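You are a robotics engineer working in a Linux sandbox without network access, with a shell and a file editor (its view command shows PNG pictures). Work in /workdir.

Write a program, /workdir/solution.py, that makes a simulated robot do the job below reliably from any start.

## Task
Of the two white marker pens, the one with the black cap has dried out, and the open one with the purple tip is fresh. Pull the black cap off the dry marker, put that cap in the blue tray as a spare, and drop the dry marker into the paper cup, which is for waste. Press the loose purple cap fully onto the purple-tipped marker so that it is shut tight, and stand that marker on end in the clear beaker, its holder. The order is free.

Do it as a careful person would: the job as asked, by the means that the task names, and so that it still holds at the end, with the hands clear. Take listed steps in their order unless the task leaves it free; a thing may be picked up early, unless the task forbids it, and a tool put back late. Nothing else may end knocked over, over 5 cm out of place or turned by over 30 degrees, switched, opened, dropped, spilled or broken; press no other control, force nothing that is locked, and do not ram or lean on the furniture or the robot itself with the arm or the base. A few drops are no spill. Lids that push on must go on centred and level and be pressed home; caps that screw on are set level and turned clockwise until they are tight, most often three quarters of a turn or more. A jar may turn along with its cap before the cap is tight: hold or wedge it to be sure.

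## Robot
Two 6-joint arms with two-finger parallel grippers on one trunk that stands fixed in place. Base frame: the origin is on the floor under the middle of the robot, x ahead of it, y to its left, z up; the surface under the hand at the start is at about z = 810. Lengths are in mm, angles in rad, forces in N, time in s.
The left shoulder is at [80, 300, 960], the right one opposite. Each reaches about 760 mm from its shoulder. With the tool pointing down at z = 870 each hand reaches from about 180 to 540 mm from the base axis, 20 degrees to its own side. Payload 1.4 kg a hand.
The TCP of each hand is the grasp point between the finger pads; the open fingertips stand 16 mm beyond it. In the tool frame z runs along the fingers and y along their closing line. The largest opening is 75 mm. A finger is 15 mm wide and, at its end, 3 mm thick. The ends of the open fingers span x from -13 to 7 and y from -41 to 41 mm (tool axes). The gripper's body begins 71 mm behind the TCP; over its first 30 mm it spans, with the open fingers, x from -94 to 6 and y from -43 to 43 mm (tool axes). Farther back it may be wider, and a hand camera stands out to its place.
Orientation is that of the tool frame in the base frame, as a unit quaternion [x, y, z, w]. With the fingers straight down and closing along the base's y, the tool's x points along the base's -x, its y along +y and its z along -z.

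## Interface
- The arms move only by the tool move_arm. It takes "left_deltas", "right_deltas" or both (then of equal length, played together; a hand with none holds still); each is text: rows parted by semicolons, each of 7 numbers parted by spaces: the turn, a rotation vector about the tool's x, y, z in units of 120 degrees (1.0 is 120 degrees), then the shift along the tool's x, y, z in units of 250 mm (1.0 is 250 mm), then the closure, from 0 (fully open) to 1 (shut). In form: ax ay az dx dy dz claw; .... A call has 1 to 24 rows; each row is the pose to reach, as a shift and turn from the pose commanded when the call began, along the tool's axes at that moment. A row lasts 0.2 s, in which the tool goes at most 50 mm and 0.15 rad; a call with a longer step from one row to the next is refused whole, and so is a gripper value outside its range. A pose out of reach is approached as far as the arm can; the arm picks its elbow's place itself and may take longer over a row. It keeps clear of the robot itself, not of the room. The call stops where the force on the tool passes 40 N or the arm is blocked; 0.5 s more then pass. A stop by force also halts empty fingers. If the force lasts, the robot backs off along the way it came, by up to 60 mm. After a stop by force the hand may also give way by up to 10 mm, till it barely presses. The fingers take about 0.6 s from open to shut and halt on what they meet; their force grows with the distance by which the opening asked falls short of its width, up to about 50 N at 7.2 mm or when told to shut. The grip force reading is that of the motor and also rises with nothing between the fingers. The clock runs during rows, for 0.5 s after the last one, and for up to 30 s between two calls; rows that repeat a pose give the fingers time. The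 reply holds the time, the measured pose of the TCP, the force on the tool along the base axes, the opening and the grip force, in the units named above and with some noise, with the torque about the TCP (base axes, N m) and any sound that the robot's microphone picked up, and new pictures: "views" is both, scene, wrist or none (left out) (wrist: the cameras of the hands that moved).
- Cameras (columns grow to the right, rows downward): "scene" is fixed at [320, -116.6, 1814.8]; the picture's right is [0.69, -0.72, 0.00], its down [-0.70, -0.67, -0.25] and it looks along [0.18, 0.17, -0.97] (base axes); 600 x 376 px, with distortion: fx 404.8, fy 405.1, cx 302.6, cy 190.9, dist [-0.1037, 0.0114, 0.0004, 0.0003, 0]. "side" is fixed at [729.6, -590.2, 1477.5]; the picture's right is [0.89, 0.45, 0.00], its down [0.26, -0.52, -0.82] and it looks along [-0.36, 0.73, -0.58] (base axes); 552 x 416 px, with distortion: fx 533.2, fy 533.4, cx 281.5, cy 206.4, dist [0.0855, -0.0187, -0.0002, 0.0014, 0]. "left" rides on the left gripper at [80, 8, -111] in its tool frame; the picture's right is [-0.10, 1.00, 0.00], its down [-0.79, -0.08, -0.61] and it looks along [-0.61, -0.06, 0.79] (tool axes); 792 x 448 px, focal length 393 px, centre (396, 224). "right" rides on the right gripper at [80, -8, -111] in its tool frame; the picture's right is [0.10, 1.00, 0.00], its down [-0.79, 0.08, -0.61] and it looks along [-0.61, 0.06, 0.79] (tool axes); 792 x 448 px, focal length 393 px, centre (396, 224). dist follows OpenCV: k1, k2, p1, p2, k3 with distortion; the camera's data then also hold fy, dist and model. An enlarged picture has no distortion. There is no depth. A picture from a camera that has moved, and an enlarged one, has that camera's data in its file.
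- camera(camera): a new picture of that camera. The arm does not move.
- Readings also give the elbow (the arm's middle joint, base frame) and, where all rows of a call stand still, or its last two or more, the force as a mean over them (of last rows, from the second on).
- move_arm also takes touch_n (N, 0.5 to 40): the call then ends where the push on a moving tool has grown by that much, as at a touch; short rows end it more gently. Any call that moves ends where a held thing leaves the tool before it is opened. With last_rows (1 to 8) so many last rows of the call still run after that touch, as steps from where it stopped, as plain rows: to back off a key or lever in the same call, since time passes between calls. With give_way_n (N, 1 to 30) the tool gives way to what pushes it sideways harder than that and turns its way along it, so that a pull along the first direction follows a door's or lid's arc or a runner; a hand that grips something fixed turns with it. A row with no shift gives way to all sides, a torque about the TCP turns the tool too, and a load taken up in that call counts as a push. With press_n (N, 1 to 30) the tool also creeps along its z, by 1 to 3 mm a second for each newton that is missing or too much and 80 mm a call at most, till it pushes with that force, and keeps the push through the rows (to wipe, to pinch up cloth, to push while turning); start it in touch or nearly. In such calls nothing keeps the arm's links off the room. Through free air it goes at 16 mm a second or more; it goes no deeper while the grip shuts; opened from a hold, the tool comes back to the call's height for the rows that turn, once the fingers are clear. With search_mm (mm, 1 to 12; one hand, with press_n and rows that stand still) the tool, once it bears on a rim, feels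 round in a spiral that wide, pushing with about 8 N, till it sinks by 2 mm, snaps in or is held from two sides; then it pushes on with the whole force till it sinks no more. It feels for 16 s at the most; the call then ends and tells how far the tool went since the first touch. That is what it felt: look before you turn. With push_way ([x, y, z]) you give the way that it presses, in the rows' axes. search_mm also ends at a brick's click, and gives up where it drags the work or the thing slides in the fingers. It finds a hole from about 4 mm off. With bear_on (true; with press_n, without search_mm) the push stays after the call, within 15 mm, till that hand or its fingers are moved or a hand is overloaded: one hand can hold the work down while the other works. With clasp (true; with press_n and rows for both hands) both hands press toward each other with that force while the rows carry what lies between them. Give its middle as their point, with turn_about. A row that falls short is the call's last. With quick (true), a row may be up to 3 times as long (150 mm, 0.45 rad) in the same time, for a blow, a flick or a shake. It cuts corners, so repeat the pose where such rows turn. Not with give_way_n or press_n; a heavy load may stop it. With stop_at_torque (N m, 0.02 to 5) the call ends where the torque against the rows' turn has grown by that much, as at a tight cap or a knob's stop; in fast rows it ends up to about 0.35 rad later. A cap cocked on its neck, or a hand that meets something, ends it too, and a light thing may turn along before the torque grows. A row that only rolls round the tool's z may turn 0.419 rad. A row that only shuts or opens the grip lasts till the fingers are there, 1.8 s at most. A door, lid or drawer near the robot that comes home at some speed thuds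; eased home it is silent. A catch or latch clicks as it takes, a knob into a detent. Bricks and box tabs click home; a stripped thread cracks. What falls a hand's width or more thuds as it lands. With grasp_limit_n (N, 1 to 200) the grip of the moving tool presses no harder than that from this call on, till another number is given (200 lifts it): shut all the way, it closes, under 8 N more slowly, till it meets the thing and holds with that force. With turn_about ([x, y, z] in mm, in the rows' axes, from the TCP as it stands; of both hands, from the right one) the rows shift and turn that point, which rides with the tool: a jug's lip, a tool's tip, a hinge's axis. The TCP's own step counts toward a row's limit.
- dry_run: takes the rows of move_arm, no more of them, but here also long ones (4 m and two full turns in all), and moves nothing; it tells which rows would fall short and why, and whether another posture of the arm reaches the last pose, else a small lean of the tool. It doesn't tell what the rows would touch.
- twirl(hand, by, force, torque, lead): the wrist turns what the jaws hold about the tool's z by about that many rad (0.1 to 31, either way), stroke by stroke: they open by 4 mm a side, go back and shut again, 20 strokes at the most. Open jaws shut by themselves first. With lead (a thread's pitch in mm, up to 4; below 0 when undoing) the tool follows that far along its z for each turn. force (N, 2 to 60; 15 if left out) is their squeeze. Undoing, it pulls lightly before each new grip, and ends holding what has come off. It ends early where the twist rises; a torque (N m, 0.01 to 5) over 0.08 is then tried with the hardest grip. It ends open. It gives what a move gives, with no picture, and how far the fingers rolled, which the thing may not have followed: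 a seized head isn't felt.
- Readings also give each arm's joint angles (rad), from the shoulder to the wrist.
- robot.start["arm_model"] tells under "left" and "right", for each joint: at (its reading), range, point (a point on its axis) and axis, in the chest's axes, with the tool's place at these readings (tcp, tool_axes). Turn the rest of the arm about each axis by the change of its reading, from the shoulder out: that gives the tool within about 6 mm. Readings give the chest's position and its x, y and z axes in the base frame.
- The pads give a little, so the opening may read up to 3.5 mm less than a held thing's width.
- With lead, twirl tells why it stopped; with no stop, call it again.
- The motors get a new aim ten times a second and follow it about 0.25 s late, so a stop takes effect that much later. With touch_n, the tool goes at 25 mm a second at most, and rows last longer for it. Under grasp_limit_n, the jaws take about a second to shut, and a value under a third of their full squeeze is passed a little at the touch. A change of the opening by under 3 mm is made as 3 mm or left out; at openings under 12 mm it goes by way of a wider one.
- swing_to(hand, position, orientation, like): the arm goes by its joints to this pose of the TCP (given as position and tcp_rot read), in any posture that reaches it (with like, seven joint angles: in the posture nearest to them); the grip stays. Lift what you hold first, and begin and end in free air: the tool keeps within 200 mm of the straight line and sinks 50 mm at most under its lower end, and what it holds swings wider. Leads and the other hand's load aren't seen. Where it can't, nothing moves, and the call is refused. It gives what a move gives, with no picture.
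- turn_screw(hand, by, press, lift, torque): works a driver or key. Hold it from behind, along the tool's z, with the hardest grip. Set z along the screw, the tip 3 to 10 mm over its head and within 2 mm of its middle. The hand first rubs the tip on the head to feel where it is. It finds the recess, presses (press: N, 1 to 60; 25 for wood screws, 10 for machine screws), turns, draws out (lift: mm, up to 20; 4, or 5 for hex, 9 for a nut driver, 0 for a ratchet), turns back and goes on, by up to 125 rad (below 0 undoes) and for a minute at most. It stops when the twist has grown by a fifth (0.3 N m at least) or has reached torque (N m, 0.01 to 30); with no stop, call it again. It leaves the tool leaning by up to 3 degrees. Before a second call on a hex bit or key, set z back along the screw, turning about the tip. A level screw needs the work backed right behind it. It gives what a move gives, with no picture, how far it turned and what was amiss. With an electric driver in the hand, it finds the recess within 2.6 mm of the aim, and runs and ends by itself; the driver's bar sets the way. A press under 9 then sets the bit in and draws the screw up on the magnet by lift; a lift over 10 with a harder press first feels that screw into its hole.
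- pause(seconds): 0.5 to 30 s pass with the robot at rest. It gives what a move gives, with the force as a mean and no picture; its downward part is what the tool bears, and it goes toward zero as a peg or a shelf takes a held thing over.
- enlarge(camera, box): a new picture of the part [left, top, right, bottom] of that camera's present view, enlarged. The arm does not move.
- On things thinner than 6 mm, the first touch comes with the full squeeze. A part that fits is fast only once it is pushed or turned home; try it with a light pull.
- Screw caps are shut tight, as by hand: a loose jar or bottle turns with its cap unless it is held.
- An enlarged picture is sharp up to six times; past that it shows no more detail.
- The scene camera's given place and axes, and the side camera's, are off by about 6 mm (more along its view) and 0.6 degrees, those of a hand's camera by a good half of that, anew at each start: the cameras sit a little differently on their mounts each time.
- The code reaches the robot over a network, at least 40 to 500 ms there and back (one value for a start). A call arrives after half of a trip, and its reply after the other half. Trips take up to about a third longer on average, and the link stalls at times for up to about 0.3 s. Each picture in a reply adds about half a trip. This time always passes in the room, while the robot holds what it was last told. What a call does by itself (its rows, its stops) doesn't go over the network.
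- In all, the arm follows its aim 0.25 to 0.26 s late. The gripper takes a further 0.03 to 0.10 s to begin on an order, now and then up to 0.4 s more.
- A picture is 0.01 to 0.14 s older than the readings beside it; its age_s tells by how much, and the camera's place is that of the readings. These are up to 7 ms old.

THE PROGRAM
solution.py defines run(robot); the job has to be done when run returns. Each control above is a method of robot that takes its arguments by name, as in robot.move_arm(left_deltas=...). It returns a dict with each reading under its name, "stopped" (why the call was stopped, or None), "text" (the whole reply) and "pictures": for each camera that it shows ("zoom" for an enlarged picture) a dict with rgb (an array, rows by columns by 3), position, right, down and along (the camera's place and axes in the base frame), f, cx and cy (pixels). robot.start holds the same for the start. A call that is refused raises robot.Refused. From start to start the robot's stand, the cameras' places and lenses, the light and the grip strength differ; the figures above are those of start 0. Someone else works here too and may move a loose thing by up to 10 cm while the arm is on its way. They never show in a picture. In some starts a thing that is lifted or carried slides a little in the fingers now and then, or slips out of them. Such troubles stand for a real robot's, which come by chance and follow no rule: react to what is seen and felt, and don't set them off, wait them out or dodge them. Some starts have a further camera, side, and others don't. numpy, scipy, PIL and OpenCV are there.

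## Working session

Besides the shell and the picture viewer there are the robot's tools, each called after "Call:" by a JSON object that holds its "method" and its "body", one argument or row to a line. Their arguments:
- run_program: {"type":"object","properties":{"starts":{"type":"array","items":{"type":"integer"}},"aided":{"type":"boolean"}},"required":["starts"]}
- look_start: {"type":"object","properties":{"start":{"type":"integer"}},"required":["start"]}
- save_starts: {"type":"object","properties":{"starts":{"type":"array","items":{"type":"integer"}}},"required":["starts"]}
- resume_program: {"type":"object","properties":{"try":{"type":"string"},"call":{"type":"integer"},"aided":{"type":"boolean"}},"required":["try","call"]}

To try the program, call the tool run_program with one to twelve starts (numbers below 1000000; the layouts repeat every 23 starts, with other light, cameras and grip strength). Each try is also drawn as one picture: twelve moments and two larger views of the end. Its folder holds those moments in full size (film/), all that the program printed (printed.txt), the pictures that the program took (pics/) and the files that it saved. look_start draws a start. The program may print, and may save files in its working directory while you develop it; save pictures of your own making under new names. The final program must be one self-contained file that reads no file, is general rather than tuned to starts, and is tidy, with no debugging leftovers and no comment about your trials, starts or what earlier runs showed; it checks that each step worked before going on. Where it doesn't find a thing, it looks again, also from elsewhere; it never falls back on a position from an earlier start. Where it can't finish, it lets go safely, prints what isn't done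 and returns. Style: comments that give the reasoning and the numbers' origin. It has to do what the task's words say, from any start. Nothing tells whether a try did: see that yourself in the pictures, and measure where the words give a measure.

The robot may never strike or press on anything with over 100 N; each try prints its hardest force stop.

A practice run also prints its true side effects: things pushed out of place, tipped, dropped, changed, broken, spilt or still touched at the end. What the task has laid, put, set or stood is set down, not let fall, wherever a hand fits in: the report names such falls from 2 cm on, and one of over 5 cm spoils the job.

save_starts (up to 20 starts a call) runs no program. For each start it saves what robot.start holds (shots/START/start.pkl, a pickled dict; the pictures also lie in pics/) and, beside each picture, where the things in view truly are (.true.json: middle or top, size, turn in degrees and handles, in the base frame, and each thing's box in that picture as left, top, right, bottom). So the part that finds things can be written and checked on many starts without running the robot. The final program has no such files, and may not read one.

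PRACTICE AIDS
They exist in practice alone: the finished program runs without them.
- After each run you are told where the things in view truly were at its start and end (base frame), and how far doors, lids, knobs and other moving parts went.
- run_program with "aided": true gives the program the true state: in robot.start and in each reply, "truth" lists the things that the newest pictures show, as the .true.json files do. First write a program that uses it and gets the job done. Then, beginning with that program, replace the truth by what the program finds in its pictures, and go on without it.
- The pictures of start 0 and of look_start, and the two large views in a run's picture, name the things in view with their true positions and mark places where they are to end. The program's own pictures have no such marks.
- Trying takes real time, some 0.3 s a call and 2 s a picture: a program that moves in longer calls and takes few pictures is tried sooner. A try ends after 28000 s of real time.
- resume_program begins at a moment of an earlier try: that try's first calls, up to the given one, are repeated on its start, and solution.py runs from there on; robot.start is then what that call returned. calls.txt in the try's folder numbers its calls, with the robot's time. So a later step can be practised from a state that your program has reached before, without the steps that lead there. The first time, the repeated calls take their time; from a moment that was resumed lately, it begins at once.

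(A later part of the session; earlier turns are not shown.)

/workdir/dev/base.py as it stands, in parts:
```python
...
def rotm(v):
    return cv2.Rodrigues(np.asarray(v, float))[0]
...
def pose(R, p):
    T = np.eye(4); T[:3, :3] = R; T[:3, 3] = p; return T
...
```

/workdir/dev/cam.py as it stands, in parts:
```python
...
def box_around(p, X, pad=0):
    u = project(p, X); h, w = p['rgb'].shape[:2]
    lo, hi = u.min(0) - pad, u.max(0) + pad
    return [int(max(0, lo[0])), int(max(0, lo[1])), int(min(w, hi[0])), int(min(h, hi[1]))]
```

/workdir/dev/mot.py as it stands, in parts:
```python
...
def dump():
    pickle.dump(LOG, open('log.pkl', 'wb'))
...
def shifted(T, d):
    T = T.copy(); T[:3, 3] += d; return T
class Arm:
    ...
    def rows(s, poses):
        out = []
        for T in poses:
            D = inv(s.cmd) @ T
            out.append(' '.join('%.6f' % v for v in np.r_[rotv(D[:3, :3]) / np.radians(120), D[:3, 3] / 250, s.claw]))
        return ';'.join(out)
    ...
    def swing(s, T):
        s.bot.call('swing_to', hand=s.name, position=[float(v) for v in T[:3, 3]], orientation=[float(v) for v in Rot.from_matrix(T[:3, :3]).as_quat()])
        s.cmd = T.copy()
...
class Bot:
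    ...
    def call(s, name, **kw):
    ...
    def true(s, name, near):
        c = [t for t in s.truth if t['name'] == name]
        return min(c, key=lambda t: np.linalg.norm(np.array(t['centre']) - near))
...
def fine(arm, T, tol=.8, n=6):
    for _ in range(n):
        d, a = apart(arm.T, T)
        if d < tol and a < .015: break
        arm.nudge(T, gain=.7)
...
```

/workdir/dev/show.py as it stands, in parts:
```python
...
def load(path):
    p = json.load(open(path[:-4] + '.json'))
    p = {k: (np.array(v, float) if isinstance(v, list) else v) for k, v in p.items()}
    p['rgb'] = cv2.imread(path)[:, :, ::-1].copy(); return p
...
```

```bash
cd /workdir; cat dev/show.py dev/t_fit.py dev/t_survey.py dev/base.py dev/cam.py mont.py; cat shots/0/pics/000_scene.true.json | head -c 3000; echo; tail -30 runs/007_start0/printed.txt
```

```text
import json, pickle, glob, os, sys
np.set_printoptions(precision=2, suppress=True, linewidth=170)
def load(path):
    p = json.load(open(path[:-4] + '.json'))
    p = {k: (np.array(v, float) if isinstance(v, list) else v) for k, v in p.items()}
    p['rgb'] = cv2.imread(path)[:, :, ::-1].copy(); return p
def drawn(view, shape, rods, text='', size=330):
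    im = np.clip(view.rgb, 0, 255).astype(np.uint8).copy(); k = size / im.shape[0]
    im = cv2.resize(im, (size, size), interpolation=cv2.INTER_AREA)
    for rod, c in zip(rods, [(0, 255, 0), (255, 0, 0)]):
        for u in view.pixels(Outline(shape, rod, view.eye).points(rod)):
            cv2.circle(im, tuple((((u + .5) * k - .5) * 16).astype(int).tolist()), 10, c, -1, cv2.LINE_AA, 4)
    cv2.putText(im, text, (2, 12), 0, .42, (255, 60, 0), 1); return im
def sheet(ims, cols=5, out='v/m.png'):
    h = max(i.shape[0] for i in ims); w = max(i.shape[1] for i in ims)
    m = np.zeros((h * ((len(ims) + cols - 1) // cols), w * cols, 3), np.uint8)
    for k, i in enumerate(ims): m[k // cols * h:k // cols * h + i.shape[0], k % cols * w:k % cols * w + i.shape[1]] = i
    cv2.imwrite(out, m[:, :, ::-1])
for f in ('src/a_head.py', 'src/b_vision.py', 'dev/show.py'): exec(open(f).read())
import time
A = np.array
dry = Rod(A([470, 129.5, 819.]), A([0, -1., 0])); fresh = Rod(A([500, -120.5, 819.]), A([0, -1., 0])); cap = Rod(A([460, 70, 810.]), UP)
yaws = [(0, 0, deg(t)) for t in (-8, -4, 0, 4, 8)]
ims = []
def t(path, shape, g, size, **kw):
    p = load('runs/' + path + '.png'); c = g.at((shape[0].start + shape[-1].stop) / 2)
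    t0 = time.time(); v = View(p, c, size); f = fit_rod(v, shape, g, **kw)
    print(path, f.rod.point - g.point, f.rod.axis, '%.2f  %.2fs' % (f.quality, time.time() - t0))
    ims.append(drawn(v, shape, [f.rod], path[-9:]))
sc = dict(doubt=Doubt(25,UP,.3,.005,.14))
t('003_start0/pics/001_zoom', marker_shape('black', True), dry, 190, **sc)
t('003_start0/pics/002_zoom', marker_shape('purple', False), fresh, 190, **sc)
t('003_start0/pics/001_zoom', cap_shape('purple'), cap, 90, doubt=Doubt(25,UP,.3,.005,0))
w = dict(doubt=Doubt(22,UP,6,.06,.11))
for n in ('010', '011'): t(f'003_start0/pics/{n}_left', marker_shape('black', True), dry, 190, **w)
for n in ('006', '014', '021', '030'): t(f'007_start0/pics/{n}_right', cap_shape('purple'), cap, 90, **w)
for n in ('047', '056', '065'): t(f'007_start0/pics/{n}_left', marker_shape('purple', False), fresh, 150, **w)
m = Rod(A([430, 40, 920.]), A([0, -1., 0]))
front = [Part('white', -35, 0, RADIUS, ()), Part('purple', 0, NECK - 1, NECK_RADIUS, (-1,)), Part('purple', NECK + 2, NIB, 1.8, (1,))]
for n in ('098', '099', '100'): t(f'008_start0/pics/{n}_zoom', front, m, 80, doubt=Doubt(20,None,1,.03,.11))
sheet(ims)
for f in ('src/a_head.py', 'src/b_vision.py', 'src/c_survey.py', 'src/d_world.py', 'dev/show.py'): exec(open(f).read())
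import time
for s in range(40):
    st = pickle.load(open(f'shots/{s}/start.pkl', 'rb')); p = st['pictures']['scene']
    th = json.load(open(f'shots/{s}/pics/000_scene.true.json'))['things']
    T = lambda n: [np.array(t['centre']) for t in th if t['name'] == n]
    mk = sorted(T('marker'), key=lambda c: c[1]); t0 = time.time()
    c = marker_candidates(p); out = []
    def rank(pts, true):
        d = [np.linalg.norm((q - true)[:2]) for q in pts]
        k = int(np.argmin(d)) if d else -1
        return '%d/%d %4.0f' % (k, len(d), d[k] if d else 999)
    out.append(rank([r.point for r in c['purple']], mk[0] + [0, -31.5, 0])); out.append(rank([r.point for r in c['black']], mk[1] + [0, -31.5, 0]))
    caps = sorted(T('marker cap'), key=lambda c: c[1])
    out.append(rank(spot_candidates(p, 'purple'), caps[0])); out.append(rank(spot_candidates(p, 'black'), caps[1]))
    out.append(rank(vessel_candidates(p, CUP_RADIUS, CUP_HEIGHT), T('paper cup')[0])); out.append(rank(vessel_candidates(p, BEAKER_RADIUS, BEAKER_HEIGHT), T('beaker')[0]))
    t = find_tray(p)
    print(s, ' | '.join(out), (t.centre - T('parts tray')[0])[:2].round(), (2 * t.half).round(), '%.1fs' % (time.time() - t0))
import numpy as np, cv2, pickle, time
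from scipy.spatial.transform import Rotation as Rot
from scipy.optimize import least_squares
np.set_printoptions(precision=2, suppress=True, linewidth=170)
UP = np.array([0., 0., 1.])
def unit(v):
    v = np.asarray(v, float); return v / np.linalg.norm(v)
def rotm(v):
    return cv2.Rodrigues(np.asarray(v, float))[0]
def rotv(R):
    return Rot.from_matrix(R).as_rotvec()
def pose(R, p):
    T = np.eye(4); T[:3, :3] = R; T[:3, 3] = p; return T
def inv(T):
    return pose(T[:3, :3].T, -T[:3, :3].T @ T[:3, 3])
def frame(z, x):
    z = unit(z); x = unit(np.asarray(x, float) - np.dot(x, z) * z)
    return np.column_stack([x, np.cross(z, x), z])
def table_grip(xdir, lean):
    """tool x horizontal along xdir (camera side), leaning so that the fingers point away from the camera side"""
    h = unit([xdir[0], xdir[1], 0]); c, s = np.cos(lean), np.sin(lean)
    return frame(-UP * c - h * s, h * c - UP * s)
class Kin:
    def __init__(s, m, chest):
        s.idx = [i for i in range(7) if np.linalg.norm(m['axis'][i]) > .5]
        s.q0 = np.array(m['at'])[s.idx]; rng = np.array(m['range'])[s.idx]
        s.lo, s.hi = rng[:, 0], rng[:, 1]
        s.pt = np.array(m['point'])[s.idx] + chest; s.ax = np.array([unit(a) for a in np.array(m['axis'])[s.idx]])
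        A = np.array(m['tool_axes'])
        s.T0 = pose(frame(A[2], A[0]), np.array(m['tcp']) + chest)
    def chain(s, q):
        R, t = np.eye(3), np.zeros(3); P, A = [], []
        for i in range(6):
            P.append(R @ s.pt[i] + t); A.append(R @ s.ax[i])
            Q = rotm(s.ax[i] * (q[i] - s.q0[i]))
            t = t + R @ (s.pt[i] - Q @ s.pt[i]); R = R @ Q
        return pose(R, t) @ s.T0, np.array(P), np.array(A)
    def fk(s, q): return s.chain(q)[0]
    def jac(s, q):
        T, P, A = s.chain(q)
        return T, np.vstack([np.cross(A, T[:3, 3] - P).T, A.T])
    def ik(s, T, q=None, n=40):
        q = s.q0.copy() if q is None else np.array(q, float)
        W = np.array([1, 1, 1, 200, 200, 200.])
        for _ in range(n):
            F, J = s.jac(q)
            e = np.r_[T[:3, 3] - F[:3, 3], cv2.Rodrigues(T[:3, :3] @ F[:3, :3].T)[0].ravel()] * W
            if np.linalg.norm(e) < .2: return q
            J = J * W[:, None]
            d = np.linalg.solve(J.T @ J + 60 * np.eye(6), J.T @ e)
            q = np.clip(q + d / max(1, np.abs(d).max() / .5), s.lo, s.hi)
        return None
    def margin(s, q):
        return -1 if q is None else min((q - s.lo).min(), (s.hi - q).min())
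def project(p, X):
    d = np.asarray(X, float) - p['position']; w = np.maximum(d @ p['along'], 1.)
    x, y = d @ p['right'] / w, d @ p['down'] / w
    if p.get('dist') is not None:
        k = p['dist']; r2 = np.minimum(x * x + y * y, 2.); s = 1 + k[0] * r2 + k[1] * r2 * r2 + k[4] * r2 ** 3
        x, y = x * s + 2 * k[2] * x * y + k[3] * (r2 + 2 * x * x), y * s + k[2] * (r2 + 2 * y * y) + 2 * k[3] * x * y
    return np.stack([p['cx'] + p['f'] * x, p['cy'] + p.get('fy', p['f']) * y], -1)
def rectify(p, o, e1, e2, n1, n2, k=1.):
    a, b = np.meshgrid(np.arange(int(n1 * k)) / k, np.arange(int(n2 * k)) / k)
    u = project(p, o + a[..., None] * np.asarray(e1) + b[..., None] * np.asarray(e2)).astype(np.float32)
    return cv2.remap(p['rgb'], u[..., 0], u[..., 1], cv2.INTER_LINEAR)
def box_around(p, X, pad=0):
    u = project(p, X); h, w = p['rgb'].shape[:2]
    lo, hi = u.min(0) - pad, u.max(0) + pad
    return [int(max(0, lo[0])), int(max(0, lo[1])), int(min(w, hi[0])), int(min(h, hi[1]))]
import sys, cv2, numpy as np, os
# usage: mont.py out cols cellw files...
out, cols, w = sys.argv[1], int(sys.argv[2]), int(sys.argv[3]); fs = sys.argv[4:]
ims = []
for f in fs:
    im = cv2.imread(f); k = w/im.shape[1]
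    im = cv2.resize(im, None, fx=k, fy=k, interpolation=cv2.INTER_AREA if k < 1 else cv2.INTER_CUBIC)
    cv2.putText(im, os.path.basename(f)[:-4], (4, 16), 0, 0.5, (0, 0, 255), 1); ims.append(im)
rows = []
for i in range(0, len(ims), cols):
    r = ims[i:i+cols]; h = max(x.shape[0] for x in r)
    c = np.zeros((h, w*cols, 3), np.uint8)
    for j, x in enumerate(r): c[:x.shape[0], j*w:j*w+min(w, x.shape[1])] = x[:, :w]
    rows.append(c)
cv2.imwrite(out, np.vstack(rows))
{"time_s": 0.0, "things": [{"name": "marker", "centre": [470.0, 161.0, 819.0], "size": [18.0, 18.0, 118.0], "yaw": 0.0, "tilt": 90, "foot_top_z": [808.0, 829.0], "box": [247, 161, 277, 188]}, {"name": "paper cup", "centre": [620.0, 110.0, 866.0], "size": [90.0, 88.0, 112.0], "yaw": 0.0, "tilt": 0, "foot_top_z": [810.0, 922.0], "box": [303, 119, 342, 163]}, {"name": "marker", "centre": [500.0, -89.0, 819.0], "size": [18.0, 18.0, 118.0], "yaw": 0.0, "tilt": 90, "foot_top_z": [808.0, 830.0], "box": [326, 218, 364, 254]}, {"name": "beaker", "centre": [560.0, -170.0, 875.0], "size": [104.0, 101.0, 130.0], "yaw": 0.0, "tilt": 0, "foot_top_z": [810.0, 940.0], "box": [367, 212, 421, 261]}, {"name": "parts tray", "centre": [550.0, 430.0, 845.0], "size": [260.0, 180.0, 70.0], "yaw": 90.0, "tilt": 0, "foot_top_z": [810.0, 880.0], "box": [155, 31, 275, 144]}, {"name": "experiment module", "centre": [590.0, -390.0, 860.0], "size": [210.0, 290.0, 100.0], "yaw": 0.0, "tilt": 0, "foot_top_z": [810.0, 909.0], "handles": [[590.0, -522.0, 906.0], [590.0, -258.0, 906.0]], "box": [388, 220, 544, 378]}, {"name": "marker cap", "centre": [470.0, 108.0, 819.0], "size": [18.0, 18.0, 43.0], "yaw": 0.0, "tilt": 90, "foot_top_z": [808.0, 829.0], "box": [272, 184, 288, 200]}, {"name": "marker cap", "centre": [460.0, 70.0, 831.0], "size":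 [18.0, 18.0, 43.0], "yaw": 0.0, "tilt": 0, "foot_top_z": [810.0, 853.0], "box": [285, 198, 292, 209]}, {"name": "first desk left drawer", "centre": [542.0, 370.0, 691.0], "handles": [[358.0, 370.0, 698.0]], "moves": "slides", "axis": [-1.0, 0.0, 0.0], "now": 0.0, "shut_open": [0.0, 320.0], "box": [162, 127, 248, 211]}, {"name": "first desk right drawer", "centre": [542.0, -230.0, 691.0], "handles": [[358.0, -230.0, 698.0]], "moves": "slides", "axis": [-1.0, 0.0, 0.0], "now": 0.0, "shut_open": [0.0, 320.0], "box": [296, 258, 396, 357]}, {"name": "first power console voltage knob", "centre": [751.0, 330.0, 925.0], "handles": [[747.0, 330.0, 925.0]], "moves": "turns", "axis": [1.0, 0.0, 0.0], "pivot": [761.0, 330.0, 925.0], "now": -0.0, "shut_open": [0.0, 228.0], "box": [286, 35, 305, 55]}, {"name": "first power console direct voltage knob", "centre": [751.0, -280.0, 930.0], "handles": [[747.0, -280.0, 930.0]], "moves": "turns", "axis": [1.0, 0.0, 0.0], "pivot": [761.0, -280.0, 930.0], "now": 0.0, "shut_open": [0.0, 240.0], "box": [478, 201, 495, 216]}, {"name": "first power console direct current switch", "centre": [755.0, -180.0, 910.0], "handles": [[751.0, -180.0, 900.0]], "moves": "turns", "axis": [0.0, -1.0, 0.0], "pivot": [757.0, -180.0, 910.0], "now": -7.0, "shut_open": [-7.0, 7.0], "box": [445, 176, 456, 186]}, {"name": "first power console start button", "centre": [755.0, 522.0, 890.0], "handles": [[750.0, 522.0, 890.0]], "moves": "slides", "axis": [1.0, 0.0, 0.0], "now": -0.0, "shut_open": [0.0, 3.0], "box": [242, 6, 250, 16]}]}
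 26 at cap         [453.9  64.4 843.4] lag [ 1.27  0.39  1.44  0.25 -0.26  0.16] F [1.9 2.  0.7] gap 44.1 0.0
 27 shut           [453.2  63.5 843.1] lag [ 0.57 -0.51  1.14  0.03 -0.08  0.21] F [-0.01 -0.33  0.15] gap 17.2 49.6
 30 lifted         [452.6  62.8 911.5] lag [ -0.03  -1.21 -10.46  -0.69   0.78   0.25] F [ 0.2 -0.9 -2.2] gap 17.2 50.1
 63 at marker      [500.3 -51.5 831.9] lag [ 2.75 -2.8  18.17 -0.94 -1.17 -0.03] F [ 3.3 -1.2  6.7] gap 35.9 0.1
 64 shut           [501.2 -52.3 832. ] lag [ 3.65 -3.6  18.27 -1.05 -1.42 -0.03] F [ 3.36 -1.56  4.89] gap 16.8 49.8
pc [ 8.24  0.   33.41] [0.5  0.   0.87] pm [-45.47   0.    52.47] [-0.78  0.    0.62]
 74 A              [429.  108.8 933. ] lag [-2.4   1.   -4.42  0.6   0.8  -0.27] F [-2.2  0.7 -1.7] gap 16.4 50.0
[[ -0.87   0.     0.5  420.59]
 [  0.5    0.     0.87 -38.1 ]
 [  0.     1.     0.   920.  ]
 [  0.     0.     0.     1.  ]] None
 78 B              [420.  -38.5 920.1] lag [-1.29 -0.68  2.2  -0.48  0.44  0.22] F [-0.3 -0.8  2.3] gap 17.2 49.6
{'name': 'marker', 'centre': [470.0, 161.0, 819.0], 'size': [18.0, 18.0, 118.0], 'yaw': 0.0, 'tilt': 90, 'foot_top_z': [808.0, 829.0]}
{'name': 'marker', 'centre': [428.0, 71.0, 921.0], 'size': [18.0, 18.0, 118.0], 'yaw': 3.0, 'tilt': 90, 'foot_top_z': [909.0, 932.0]}
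{'name': 'marker cap', 'centre': [434.0, -31.0, 918.0], 'size': [18.0, 18.0, 43.0], 'yaw': -2.0, 'tilt': 89, 'foot_top_z': [905.0, 931.0]}
{'name': 'marker cap', 'centre': [470.0, 108.0, 819.0], 'size': [18.0, 18.0, 43.0], 'yaw': 0.0, 'tilt': 90, 'foot_top_z': [808.0, 829.0]}
```

View /workdir/start0/pics/000_side.png

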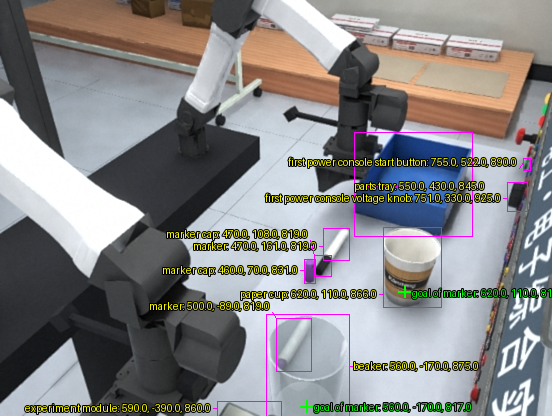

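View /workdir/start0/pics/000_scene.png

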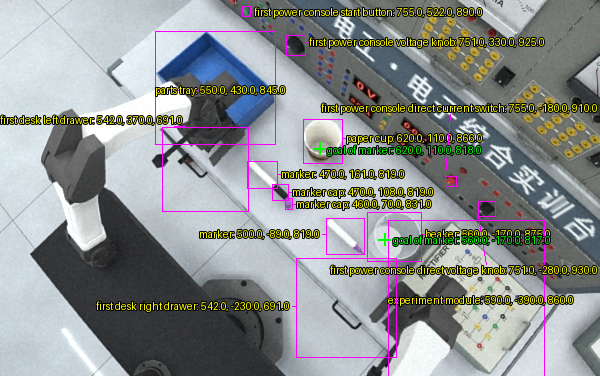

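```bash
cd /workdir; cat dev/exp5.py; cat runs/008_start0/printed.txt | head -30; tail -5 runs/008_start0/calls.txt | cut -c1-250; ls runs/008_start0/pics | tail -12; python -c "
import pickle
L=pickle.load(open('runs/007_start0/log.pkl','rb'))
print(L[77]['text'])
"
```

```text
def run(robot):
    b = Bot(robot); L, R = b.arms['left'], b.arms['right']; d = np.radians
    b.call('pause', seconds=.5); L.cmd = L.T.copy(); R.cmd = R.T.copy(); L.claw = R.claw = 1.
    sc = b.call('camera', camera='scene')['pictures']['scene']
    X = np.array([[432, y, 920] for y in (-50, 70)])
    b.call('enlarge', camera='scene', box=box_around(sc, X, 12))
    b.call('enlarge', camera='right', box=[260, 0, 530, 290])
    b.call('enlarge', camera='right', box=[330, 20, 470, 170])
    R.line(shifted(R.cmd, [0, -30, 0]))
    R.line(pose(rotm([0, 0, -1.0]) @ R.cmd[:3, :3], R.cmd[:3, 3]))
    R.line(pose(rotm([0, -1.0, 0]) @ R.cmd[:3, :3], R.cmd[:3, 3]+[0,0,50]))
    X = np.array([R.T[:3, 3] + R.T[:3, :3] @ [8, 0, 33]])
    b.call('enlarge', camera='scene', box=box_around(sc, X, 25))
    dump()
  ! right None ['right hand out of reach, approached as far as the arm can: row 1 (row 1: joint 4 at its end (1 is at the shoulder); short by 2.0 mm and 0.105 rad)']
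  ! right None ['right hand out of reach, approached as far as the arm can: row 1 (row 1: joint 4 at its end (1 is at the shoulder); short by 2.0 mm and 0.052 rad)']
83 93.8 s enlarge
84 94.7 s move_arm
85 95.5 s move_arm
86 96.3 s move_arm
87 96.4 s enlarge
097_scene.json
097_scene.png
098_zoom.json
098_zoom.png
099_zoom.json
099_zoom.png
100_zoom.json
100_zoom.png
104_zoom.json
104_zoom.png
clock: 91.9
left_position: [429.0, 108.8, 933.0]
left_tcp_rot: [0.669, 0.667, -0.233, 0.231]
left_contact_force: [-3.1, 0.4, -1.8]
left_wrist_torque: [0.04, -0.02, -0.03]
left_finger_gap: 16.4
left_gripper_force: 50.0
left_joint angles: [0.321, 0.398, 0.0, 1.574, 0.927, 0.941, -1.173]
left_elbow: [175.8, 261.2, 1202.9]
right_position: [420.0, -38.5, 920.1]
right_tcp_rot: [0.182, 0.686, 0.681, 0.179]
right_contact_force: [-0.3, -0.8, 2.3]
right_wrist_torque: [-0.05, 0.02, 0.04]
right_finger_gap: 17.2
right_gripper_force: 49.6
right_joint angles: [0.291, 0.684, 0.0, 2.419, -1.522, 0.808, 1.566]
right_elbow: [239.0, -246.2, 1163.9]
right joints allow a turn about the tool's z of: [0.0, -2.269]
chest position: [-0.0, -0.1, 959.9]
chest axes: [[1.0, 0.0, 0.0], [0.0, 1.0, 0.0], [0.0, 0.0, 1.0]]
```

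```bash
cd /workdir; cat > dev/exp6.py <<'E'
def run(robot):
    b = Bot(robot); L, R = b.arms['left'], b.arms['right']; d = np.radians
    L.claw = R.claw = 1.
    L.swing(L.T.copy()); R.swing(R.T.copy())
    def state(tag=''):
        b.call('camera', camera='scene')
        m = b.true('marker', [430, 60, 920]); c = b.true('marker cap', [430, -20, 920])
        am = rotm([0, 0, d(m['yaw'])]) @ [0, -1, 0]; ac = rotm([0, 0, d(c['yaw'])]) @ [0, -1, 0]
        sh = np.array(m['centre']) + 31.5 * am; mo = np.array(c['centre']) - 21.5 * ac
        print(b.n, tag, 'mouth-sh', (mo - sh).round(1), m['yaw'], m['tilt'], c['yaw'], c['tilt'], 'L', L.T[:3, 3], L.force, L.gap, 'R', R.T[:3, 3], R.force, R.gap)
        return sh, am, mo, ac
    for k in range(3):
        sh, am, mo, ac = state('al')
        Q = rotm(np.cross(am, ac)); goal = mo - (30 if k < 2 else 20) * ac
        T = pose(Q @ L.T[:3, :3], goal + Q @ (L.T[:3, 3] - sh)); fine(L, T)
    sh, am, mo, ac = state('pre')
    b.call('enlarge', camera='right', box=[260, 0, 530, 290])
    for k in range(11):
        A, B = shifted(L.cmd, ac * 5), shifted(R.cmd, -ac * 5)
        r = b.call('move_arm', left_deltas=L.rows([A] * 3), right_deltas=R.rows([B] * 3)); L.cmd, R.cmd = A, B
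        s = [l for l in r['text'].split('\n') if 'sound' in l or 'stop' in l or 'click' in l]
        state('push%d %s' % (k, s)); b.call('camera', camera='right')
        if r['stopped'] or s: print(r['text']); break
    for k in range(20):
        A, B = shifted(L.cmd, -ac * 5), shifted(R.cmd, ac * 5)
        r = b.call('move_arm', left_deltas=L.rows([A] * 3), right_deltas=R.rows([B] * 3)); L.cmd, R.cmd = A, B
        s = [l for l in r['text'].split('\n') if 'sound' in l or 'stop' in l or 'click' in l]
        sh, am, mo, _ = state('pull%d %s' % (k, s))
        if r['stopped'] or np.linalg.norm(sh - mo) > 20: break
    dump()
E
cat dev/base.py dev/mot.py dev/cam.py dev/exp6.py > solution.py
```

```text
(no output)
```

Call:
{"method": "resume_program", "body": {
  "try": "runs/007_start0",
  "call": 78,
  "aided": true
}}

```text
start 0: the program ran to its end; ended at 128 s after 56 calls; force stops 0; side effects: board marker is still touched; board marker/cap is still touched; picture: runs/009_start0/film.png
truly, at the start (base frame, mm): marker middle [470.0, 161.0, 819.0], turned 0.0 degrees; paper cup middle [620.0, 110.0, 866.0], turned 0.0 degrees; marker middle [500.0, -89.0, 819.0], turned 0.0 degrees; beaker middle [560.0, -170.0, 875.0], turned 0.0 degrees; parts tray middle [550.0, 430.0, 845.0], turned 90.0 degrees; experiment module middle [590.0, -390.0, 860.0], turned 0.0 degrees; marker cap middle [470.0, 108.0, 819.0], turned 0.0 degrees; marker cap middle [460.0, 70.0, 831.0], turned 0.0 degrees; first desk left drawer middle [542.0, 370.0, 691.0], slid to 0.0 (shut 0.0, open 320.0); first desk right drawer middle [542.0, -230.0, 691.0], slid to 0.0 (shut 0.0, open 320.0); first power console voltage knob middle [751.0, 330.0,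 925.0], turned to -0.0 degrees (shut 0.0, open 228.0); first power console direct voltage knob middle [751.0, -280.0, 930.0], turned to 0.0 degrees (shut 0.0, open 240.0); first power console direct current switch middle [755.0, -180.0, 910.0], turned to -7.0 degrees (shut -7.0, open 7.0); first power console start button middle [755.0, 522.0, 890.0], slid to -0.0 (shut 0.0, open 3.0)
truly, at the end (base frame, mm): marker middle [470.0, 161.0, 819.0], turned 0.0 degrees; paper cup middle [620.0, 110.0, 866.0], turned 0.0 degrees; marker middle [458.0, 53.0, 903.0], turned 39.0 degrees; beaker middle [560.0, -170.0, 875.0], turned 0.0 degrees; marker cap middle [457.0, -11.0, 895.0], turned -11.0 degrees; marker cap middle [470.0, 108.0, 819.0], turned 0.0 degrees; first desk right drawer middle [542.0, -230.0, 691.0], slid to 0.0 (shut 0.0, open 320.0); first power console direct current switch middle [755.0, -180.0, 910.0], turned to -7.0 degrees (shut -7.0, open 7.0); parts tray middle [550.0, 430.0, 845.0], turned 90.0 degrees; first desk left drawer middle [542.0, 370.0, 691.0], slid to 0.0 (shut 0.0, open 320.0); first power console voltage knob middle [751.0, 330.0, 925.0], turned to -0.0 degrees (shut 0.0, open 228.0); experiment module middle [590.0, -390.0, 860.0], turned 0.0 degrees; first power console direct voltage knob middle [751.0, -280.0, 930.0], turned to 0.0 degrees (shut 0.0, open 240.0)
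truly, parts that move: first desk left drawer slides from 0 (shut) to 320 (open) mm: 0 at the start, 0 to 0 on the way, 0 at the end; first desk right drawer slides from 0 (shut) to 320 (open) mm: 0 at the start, 0 to 0 on the way, 0 at the end; first power console voltage knob turns from 0 (shut) to 228 (open) degrees: -0 at the start, -0 to -0 on the way, -0 at the end; first power console direct voltage knob turns from 0 (shut) to 240 (open) degrees: 0 at the start, 0 to 0 on the way, 0 at the end; first power console direct current switch turns from -7 (shut) to 7 (open) degrees: -7 at the start, -7 to -7 on the way, -7 at the end; first power console start button slides from 0 (shut) to 3 (open) mm: -0 at the start, -0 to -0 on the way, -0 at the end
3 al mouth-sh [  4.6 -49.1  -3. ] 4.0 90 -2.0 89 L [428.7 108.7 932.9] [-0.7 -0.4 -0.6] 16.4 R [420.1 -38.8 920.2] [ 0.  -0.5  0.5] 17.2
8 al mouth-sh [ -2.2 -32.    1. ] -2.0 90 -2.0 89 L [441.7  89.9 929.4] [-8.4  2.6 -1.5] 16.4 R [420.1 -38.8 920.2] [ 0.8 -0.3 -0.6] 17.2
13 al mouth-sh [ -0.2 -29.    1. ] -2.0 90 -2.0 89 L [440.5  87.5 930. ] [-3.8  0.8 -1.1] 16.4 R [420.1 -38.8 920.2] [-0.4 -0.6  0.1] 17.2
20 pre mouth-sh [ -1.2 -19.    0. ] -2.0 91 -2.0 89 L [441.   77.9 930.7] [-4.9  1.7 -1.7] 16.4 R [420.1 -38.8 920.2] [ 0.5 -0.5  0.1] 17.2
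23 push0 [] mouth-sh [ -0.7 -17.    0. ] -1.0 91 -2.0 89 L [441.6  76.4 930.5] [-6.01  2.83 -1.32] 16.4 R [420.5 -37.2 919.9] [-1.93 -2.59  1.34] 17.2
26 push1 [] mouth-sh [ -3.1 -18.1   0. ] 4.0 92 -3.0 89 L [442.7  77.1 929.5] [-3.69  4.12 -0.16] 16.4 R [421.9 -35.2 918.5] [-2.04 -3.87  1.69] 17.2
29 push2 [] mouth-sh [ -5.4 -17.4  -1. ] 9.0 93 -4.0 89 L [443.9  78.  928.7] [-5.58  6.12 -1.24] 16.4 R [423.6 -33.4 917.1] [-2.18 -5.34  0.59] 17.2
32 push3 [] mouth-sh [ -7.7 -19.   -1. ] 14.0 94 -5.0 89 L [445.8  79.3 927.7] [-5.63  6.92 -0.63] 16.4 R [425.7 -31.  915.4] [-2.62 -6.77  0.71] 17.2
35 push4 [] mouth-sh [-10.  -18.8  -1. ] 19.0 95 -6.0 88 L [446.   81.1 925.8] [-4.49  8.24 -0.21] 16.4 R [427.1 -28.5 912.6] [-3.5  -7.8   2.01] 17.2
38 push5 [] mouth-sh [-11.7 -19.7  -2. ] 23.0 96 -7.0 88 L [447.8  82.2 924.2] [-5.99  9.65 -1.03] 16.4 R [429.1 -26.  910.8] [-3.77 -8.76  1.76] 17.2
41 push6 [] mouth-sh [-13.8 -21.9  -2. ] 28.0 98 -8.0 88 L [450.2  83.1 923.6] [-4.4  11.02 -0.33] 16.4 R [432.1 -23.7 908.8] [ -4.16 -10.19   1.42] 17.2
44 push7 [] mouth-sh [-15.3 -22.1  -3. ] 32.0 99 -9.0 87 L [451.8  84.2 922.7] [-4.96 12.07  0.  ] 16.4 R [433.9 -20.8 906.4] [ -2.95 -11.34   0.75] 17.2
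47 push8 [] mouth-sh [-17.3 -21.   -5. ] 35.0 100 -10.0 87 L [453.   85.2 921.2] [-5.74 13.54 -0.6 ] 16.4 R [435.3 -17.7 902.5] [ -4.19 -12.4    1.42] 17.2
50 push9 [] mouth-sh [-15.9 -16.7  -7. ] 37.0 101 -11.0 87 L [453.9  82.  922.2] [-5.35 13.49 -0.1 ] 16.4 R [438.5 -15.5 901.5] [ -5.42 -12.7    2.  ] 16.8
53 push10 [] mouth-sh [-16.7 -18.4  -8. ] 39.0 102 -11.0 87 L [455.3  82.4 922.1] [-3.65 15.19  0.67] 16.4 R [440.5 -13.7 900.7] [ -4.72 -15.     1.42] 16.8
56 pull0 [] mouth-sh [-16.7 -18.4  -8. ] 39.0 102 -11.0 87 L [455.5  82.9 922.1] [ 4.26 10.31  3.32] 16.4 R [440.6 -14.1 900.8] [ -0.85 -11.35  -1.38] 16.8
```

```bash
cd /workdir; ls runs/009_start0/pics | tr '\n' ' ' | tail -c 1500; python - <<'E'
import pickle, numpy as np
from scipy.spatial.transform import Rotation as Rot
np.set_printoptions(precision=2,suppress=True,linewidth=170)
L=pickle.load(open('runs/009_start0/log.pkl','rb'))
T0=L[20]['T']; q0=L[20]['q']
for l in L[20:]:
    if l['name']=='move_arm':
        print(l['n'], *[np.degrees(Rot.from_matrix(l['T'][h][:3,:3]@T0[h][:3,:3].T).as_rotvec()) for h in ('left','right')], *[np.degrees(l['q'][h]-q0[h]) for h in ('left','right')])
print(L[33]['text'])
E
```

```text
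098_scene.json 098_scene.png 103_scene.json 103_scene.png 108_scene.json 108_scene.png 116_scene.json 116_scene.png 117_zoom.json 117_zoom.png 119_scene.json 119_scene.png 120_right.json 120_right.png 122_scene.json 122_scene.png 123_right.json 123_right.png 125_scene.json 125_scene.png 126_right.json 126_right.png 128_scene.json 128_scene.png 129_right.json 129_right.png 131_scene.json 131_scene.png 132_right.json 132_right.png 134_scene.json 134_scene.png 135_right.json 135_right.png 137_scene.json 137_scene.png 138_right.json 138_right.png 140_scene.json 140_scene.png 141_right.json 141_right.png 143_scene.json 143_scene.png 144_right.json 144_right.png 146_scene.json 146_scene.png 147_right.json 147_right.png 149_scene.json 149_scene.png 150_right.json 150_right.png 152_scene.json 152_scene.png 22 [ 0.18 -0.04 -0.08] [-0.   -0.   -0.16] [ 0.29  0.11 -0.17 -0.11  0.29  0.17] [0.34 0.   0.   0.11 0.4  0.  ]
25 [ 1.2  -0.19  0.64] [-0.13  0.45 -0.92] [ 0.57  0.34 -0.52 -0.11  1.49  1.09] [ 0.8   0.   -0.11  0.63  1.6   0.  ]
28 [ 2.25 -0.22  1.23] [-0.29  0.82 -1.77] [ 0.8   0.52 -0.97  0.    2.64  1.66] [ 1.2   0.11 -0.17  1.03  2.92  0.  ]
31 [ 3.42 -0.43  1.79] [-0.46  1.45 -2.52] [ 0.97  0.74 -1.38  0.11  3.84  2.29] [ 1.72  0.11 -0.4   1.78  4.18  0.  ]
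34 [ 4.37 -0.4   2.27] [-0.69  1.85 -2.67] [ 1.09  0.92 -1.32  0.    4.93  2.98] [ 2.12  0.63 -0.8   2.18  4.81  0.  ]
37 [ 5.7  -0.57  2.98] [-0.82  2.3  -3.29] [ 1.32  1.32 -2.01  0.17  6.3   3.67] [ 2.52  0.8  -1.32  2.92  5.79  0.  ]
40 [ 6.87 -0.89  3.75] [-1.08  2.62 -3.88] [ 1.6   1.6  -2.58  0.17  7.73  4.47] [ 3.04  0.92 -1.72  3.72  6.93  0.  ]
43 [ 8.15 -1.01  4.36] [-1.51  2.9  -4.54] [ 1.89  2.01 -3.09  0.4   9.11  5.27] [ 3.61  1.2  -2.12  4.3   8.19 -0.23]
46 [ 9.25 -1.09  5.05] [-1.9   3.33 -5.26] [ 2.18  2.41 -3.61  0.57 10.43  6.07] [ 4.24  1.6  -2.41  4.93  9.51 -0.34]
49 [ 9.89 -1.25  5.68] [-2.08  3.63 -6.03] [ 2.81  2.69 -4.3   0.57 11.23  7.28] [ 4.64  1.72 -2.92  5.61 10.71 -0.34]
52 [10.58 -1.02  5.94] [-2.1   3.55 -6.1 ] [ 2.81  3.32 -5.39  1.32 11.8   7.56] [ 4.81  2.23 -3.5   5.61 11.   -0.34]
55 [10.58 -1.21  5.91] [-2.1   3.55 -6.1 ] [ 2.81  3.32 -5.39  1.38 11.8   7.39] [ 4.81  2.23 -3.5   5.61 11.   -0.34]
clock: 116.6
left_position: [446.0, 81.1, 925.8]
left_tcp_rot: [0.701, 0.652, -0.214, 0.196]
left_contact_force: [-4.8, 7.6, -0.3]
left_mean force: [-4.49, 8.24, -0.21]
left_wrist_torque: [-0.05, 0.02, -0.01]
left_finger_gap: 16.4
left_gripper_force: 50.2
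left_joint angles: [0.396, 0.548, 0.0, 1.361, 1.028, 1.016, -1.187]
left_elbow: [205.0, 239.1, 1185.0]
right_position: [427.1, -28.5, 912.6]
right_tcp_rot: [0.208, 0.689, 0.67, 0.185]
right_contact_force: [-2.8, -7.0, 1.7]
right_mean force: [-3.5, -7.8, 2.01]
right_wrist_torque: [-0.03, 0.09, -0.04]
right_finger_gap: 17.2
right_gripper_force: 50.4
right_joint angles: [0.328, 0.695, 0.0, 2.405, -1.484, 0.892, 1.566]
right_elbow: [239.1, -239.0, 1163.0]
left joints allow a turn about the tool's z of: [0.873, -3.316]
right joints allow a turn about the tool's z of: [0.349, -2.618]
chest position: [-0.0, -0.1, 959.9]
chest axes: [[1.0, 0.0, 0.0], [0.0, 1.0, 0.0], [0.0, 0.0, 1.0]]
```

```bash
cd /workdir; P=runs/009_start0/pics; python mont.py v/m.png 2 700 $P/117_zoom.png $P/120_right.png $P/126_right.png $P/138_right.png
```

```text
(no output)
```

View /workdir/v/m.png

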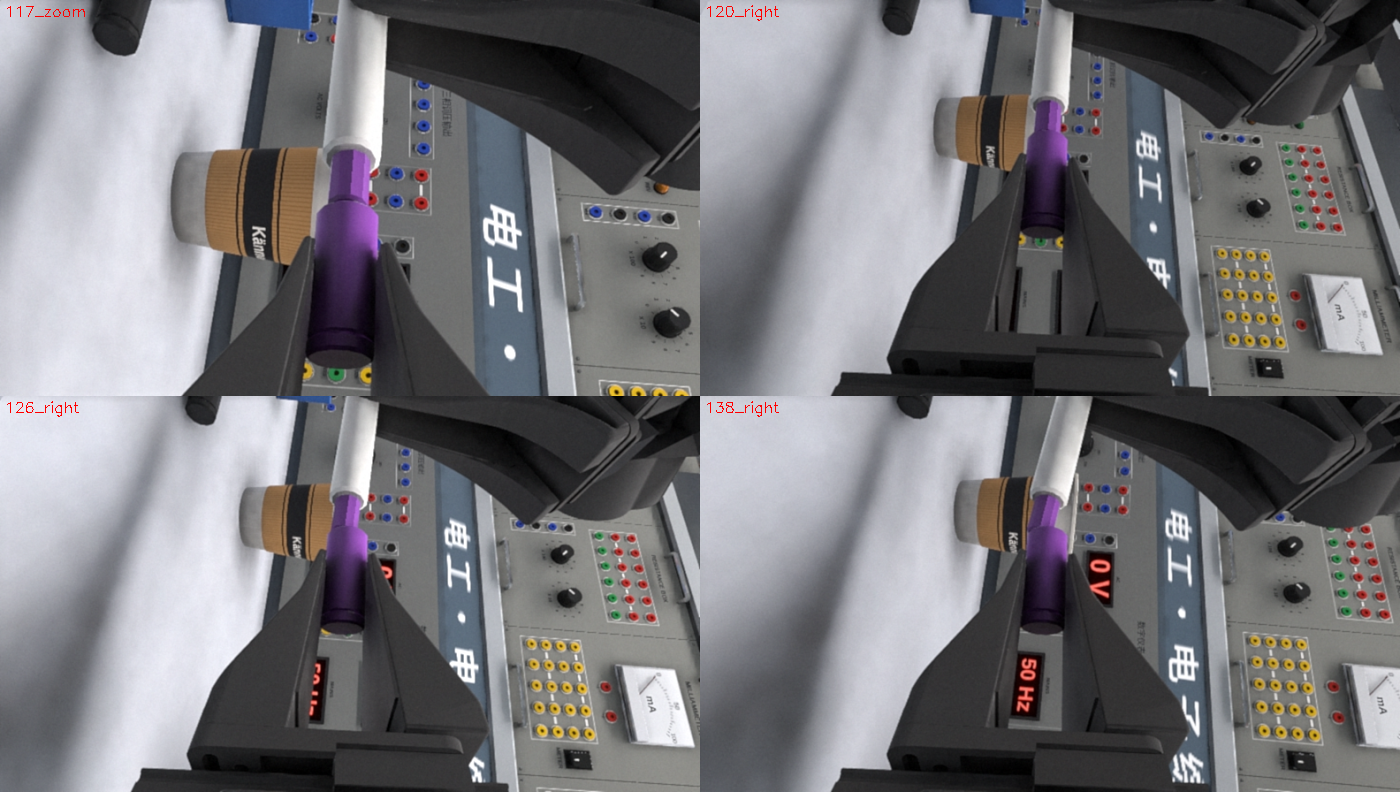

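```bash
cd /workdir; cat > dev/exp7.py <<'E'
def run(robot):
    b = Bot(robot); L, R = b.arms['left'], b.arms['right']; d = np.radians
    b.call('camera', camera='left')
    for c in ('scene', 'side'):
        sc = b.call('camera', camera=c)['pictures'][c]
        b.call('enlarge', camera=c, box=box_around(sc, np.array([[445, -30, 905], [445, 110, 920]]), 15))
E
cat dev/base.py dev/mot.py dev/cam.py dev/exp7.py > solution.py; sed -n '108,114p' runs/009_start0/calls.txt
```

```text
108 113.7 s camera
109 115.0 s move_arm
110 115.1 s camera
111 115.3 s camera
112 116.6 s move_arm
113 116.7 s camera
114 116.9 s camera
```

Call:
{"method": "resume_program", "body": {
  "try": "runs/009_start0",
  "call": 119,
  "aided": true
}}

```text
start 0: the program ran to its end; ended at 121 s after 5 calls; force stops 0; side effects: board marker is still touched; board marker/cap is still touched; picture: runs/010_start0/film.png
truly, at the start (base frame, mm): marker middle [470.0, 161.0, 819.0], turned 0.0 degrees; paper cup middle [620.0, 110.0, 866.0], turned 0.0 degrees; marker middle [500.0, -89.0, 819.0], turned 0.0 degrees; beaker middle [560.0, -170.0, 875.0], turned 0.0 degrees; parts tray middle [550.0, 430.0, 845.0], turned 90.0 degrees; experiment module middle [590.0, -390.0, 860.0], turned 0.0 degrees; marker cap middle [470.0, 108.0, 819.0], turned 0.0 degrees; marker cap middle [460.0, 70.0, 831.0], turned 0.0 degrees; first desk left drawer middle [542.0, 370.0, 691.0], slid to 0.0 (shut 0.0, open 320.0); first desk right drawer middle [542.0, -230.0, 691.0], slid to 0.0 (shut 0.0, open 320.0); first power console voltage knob middle [751.0, 330.0, 925.0], turned to -0.0 degrees (shut 0.0, open 228.0); first power console direct voltage knob middle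 [751.0, -280.0, 930.0], turned to 0.0 degrees (shut 0.0, open 240.0); first power console direct current switch middle [755.0, -180.0, 910.0], turned to -7.0 degrees (shut -7.0, open 7.0); first power console start button middle [755.0, 522.0, 890.0], slid to -0.0 (shut 0.0, open 3.0)
truly, at the end (base frame, mm): marker middle [470.0, 161.0, 819.0], turned 0.0 degrees; paper cup middle [620.0, 110.0, 866.0], turned 0.0 degrees; marker middle [450.0, 51.0, 907.0], turned 28.0 degrees; beaker middle [560.0, -170.0, 875.0], turned 0.0 degrees; marker cap middle [448.0, -20.0, 905.0], turned -8.0 degrees; marker cap middle [470.0, 108.0, 819.0], turned 0.0 degrees; first desk right drawer middle [542.0, -230.0, 691.0], slid to 0.0 (shut 0.0, open 320.0); first power console direct current switch middle [755.0, -180.0, 910.0], turned to -7.0 degrees (shut -7.0, open 7.0); parts tray middle [550.0, 430.0, 845.0], turned 90.0 degrees; first desk left drawer middle [542.0, 370.0, 691.0], slid to 0.0 (shut 0.0, open 320.0); first power console voltage knob middle [751.0, 330.0, 925.0], turned to -0.0 degrees (shut 0.0, open 228.0); experiment module middle [590.0, -390.0, 860.0], turned 0.0 degrees; first power console direct voltage knob middle [751.0, -280.0, 930.0], turned to 0.0 degrees (shut 0.0, open 240.0)
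truly, parts that move: first desk left drawer slides from 0 (shut) to 320 (open) mm: 0 at the start, 0 to 0 on the way, 0 at the end; first desk right drawer slides from 0 (shut) to 320 (open) mm: 0 at the start, 0 to 0 on the way, 0 at the end; first power console voltage knob turns from 0 (shut) to 228 (open) degrees: -0 at the start, -0 to -0 on the way, -0 at the end; first power console direct voltage knob turns from 0 (shut) to 240 (open) degrees: 0 at the start, 0 to 0 on the way, 0 at the end; first power console direct current switch turns from -7 (shut) to 7 (open) degrees: -7 at the start, -7 to -7 on the way, -7 at the end; first power console start button slides from 0 (shut) to 3 (open) mm: -0 at the start, -0 to -0 on the way, -0 at the end
```

```bash
cd /workdir; P=runs/010_start0/pics; ls $P | tail -10; A=$(ls $P/*_left.png | tail -1); Z=$(ls $P/*_zoom.png | tail -2); python mont.py v/m.png 2 700 $A $(ls runs/007_start0/pics/*_left.png | tail -1) $Z
```

```text
143_left.json
143_left.png
144_scene.json
144_scene.png
145_zoom.json
145_zoom.png
146_side.json
146_side.png
147_zoom.json
147_zoom.png
```

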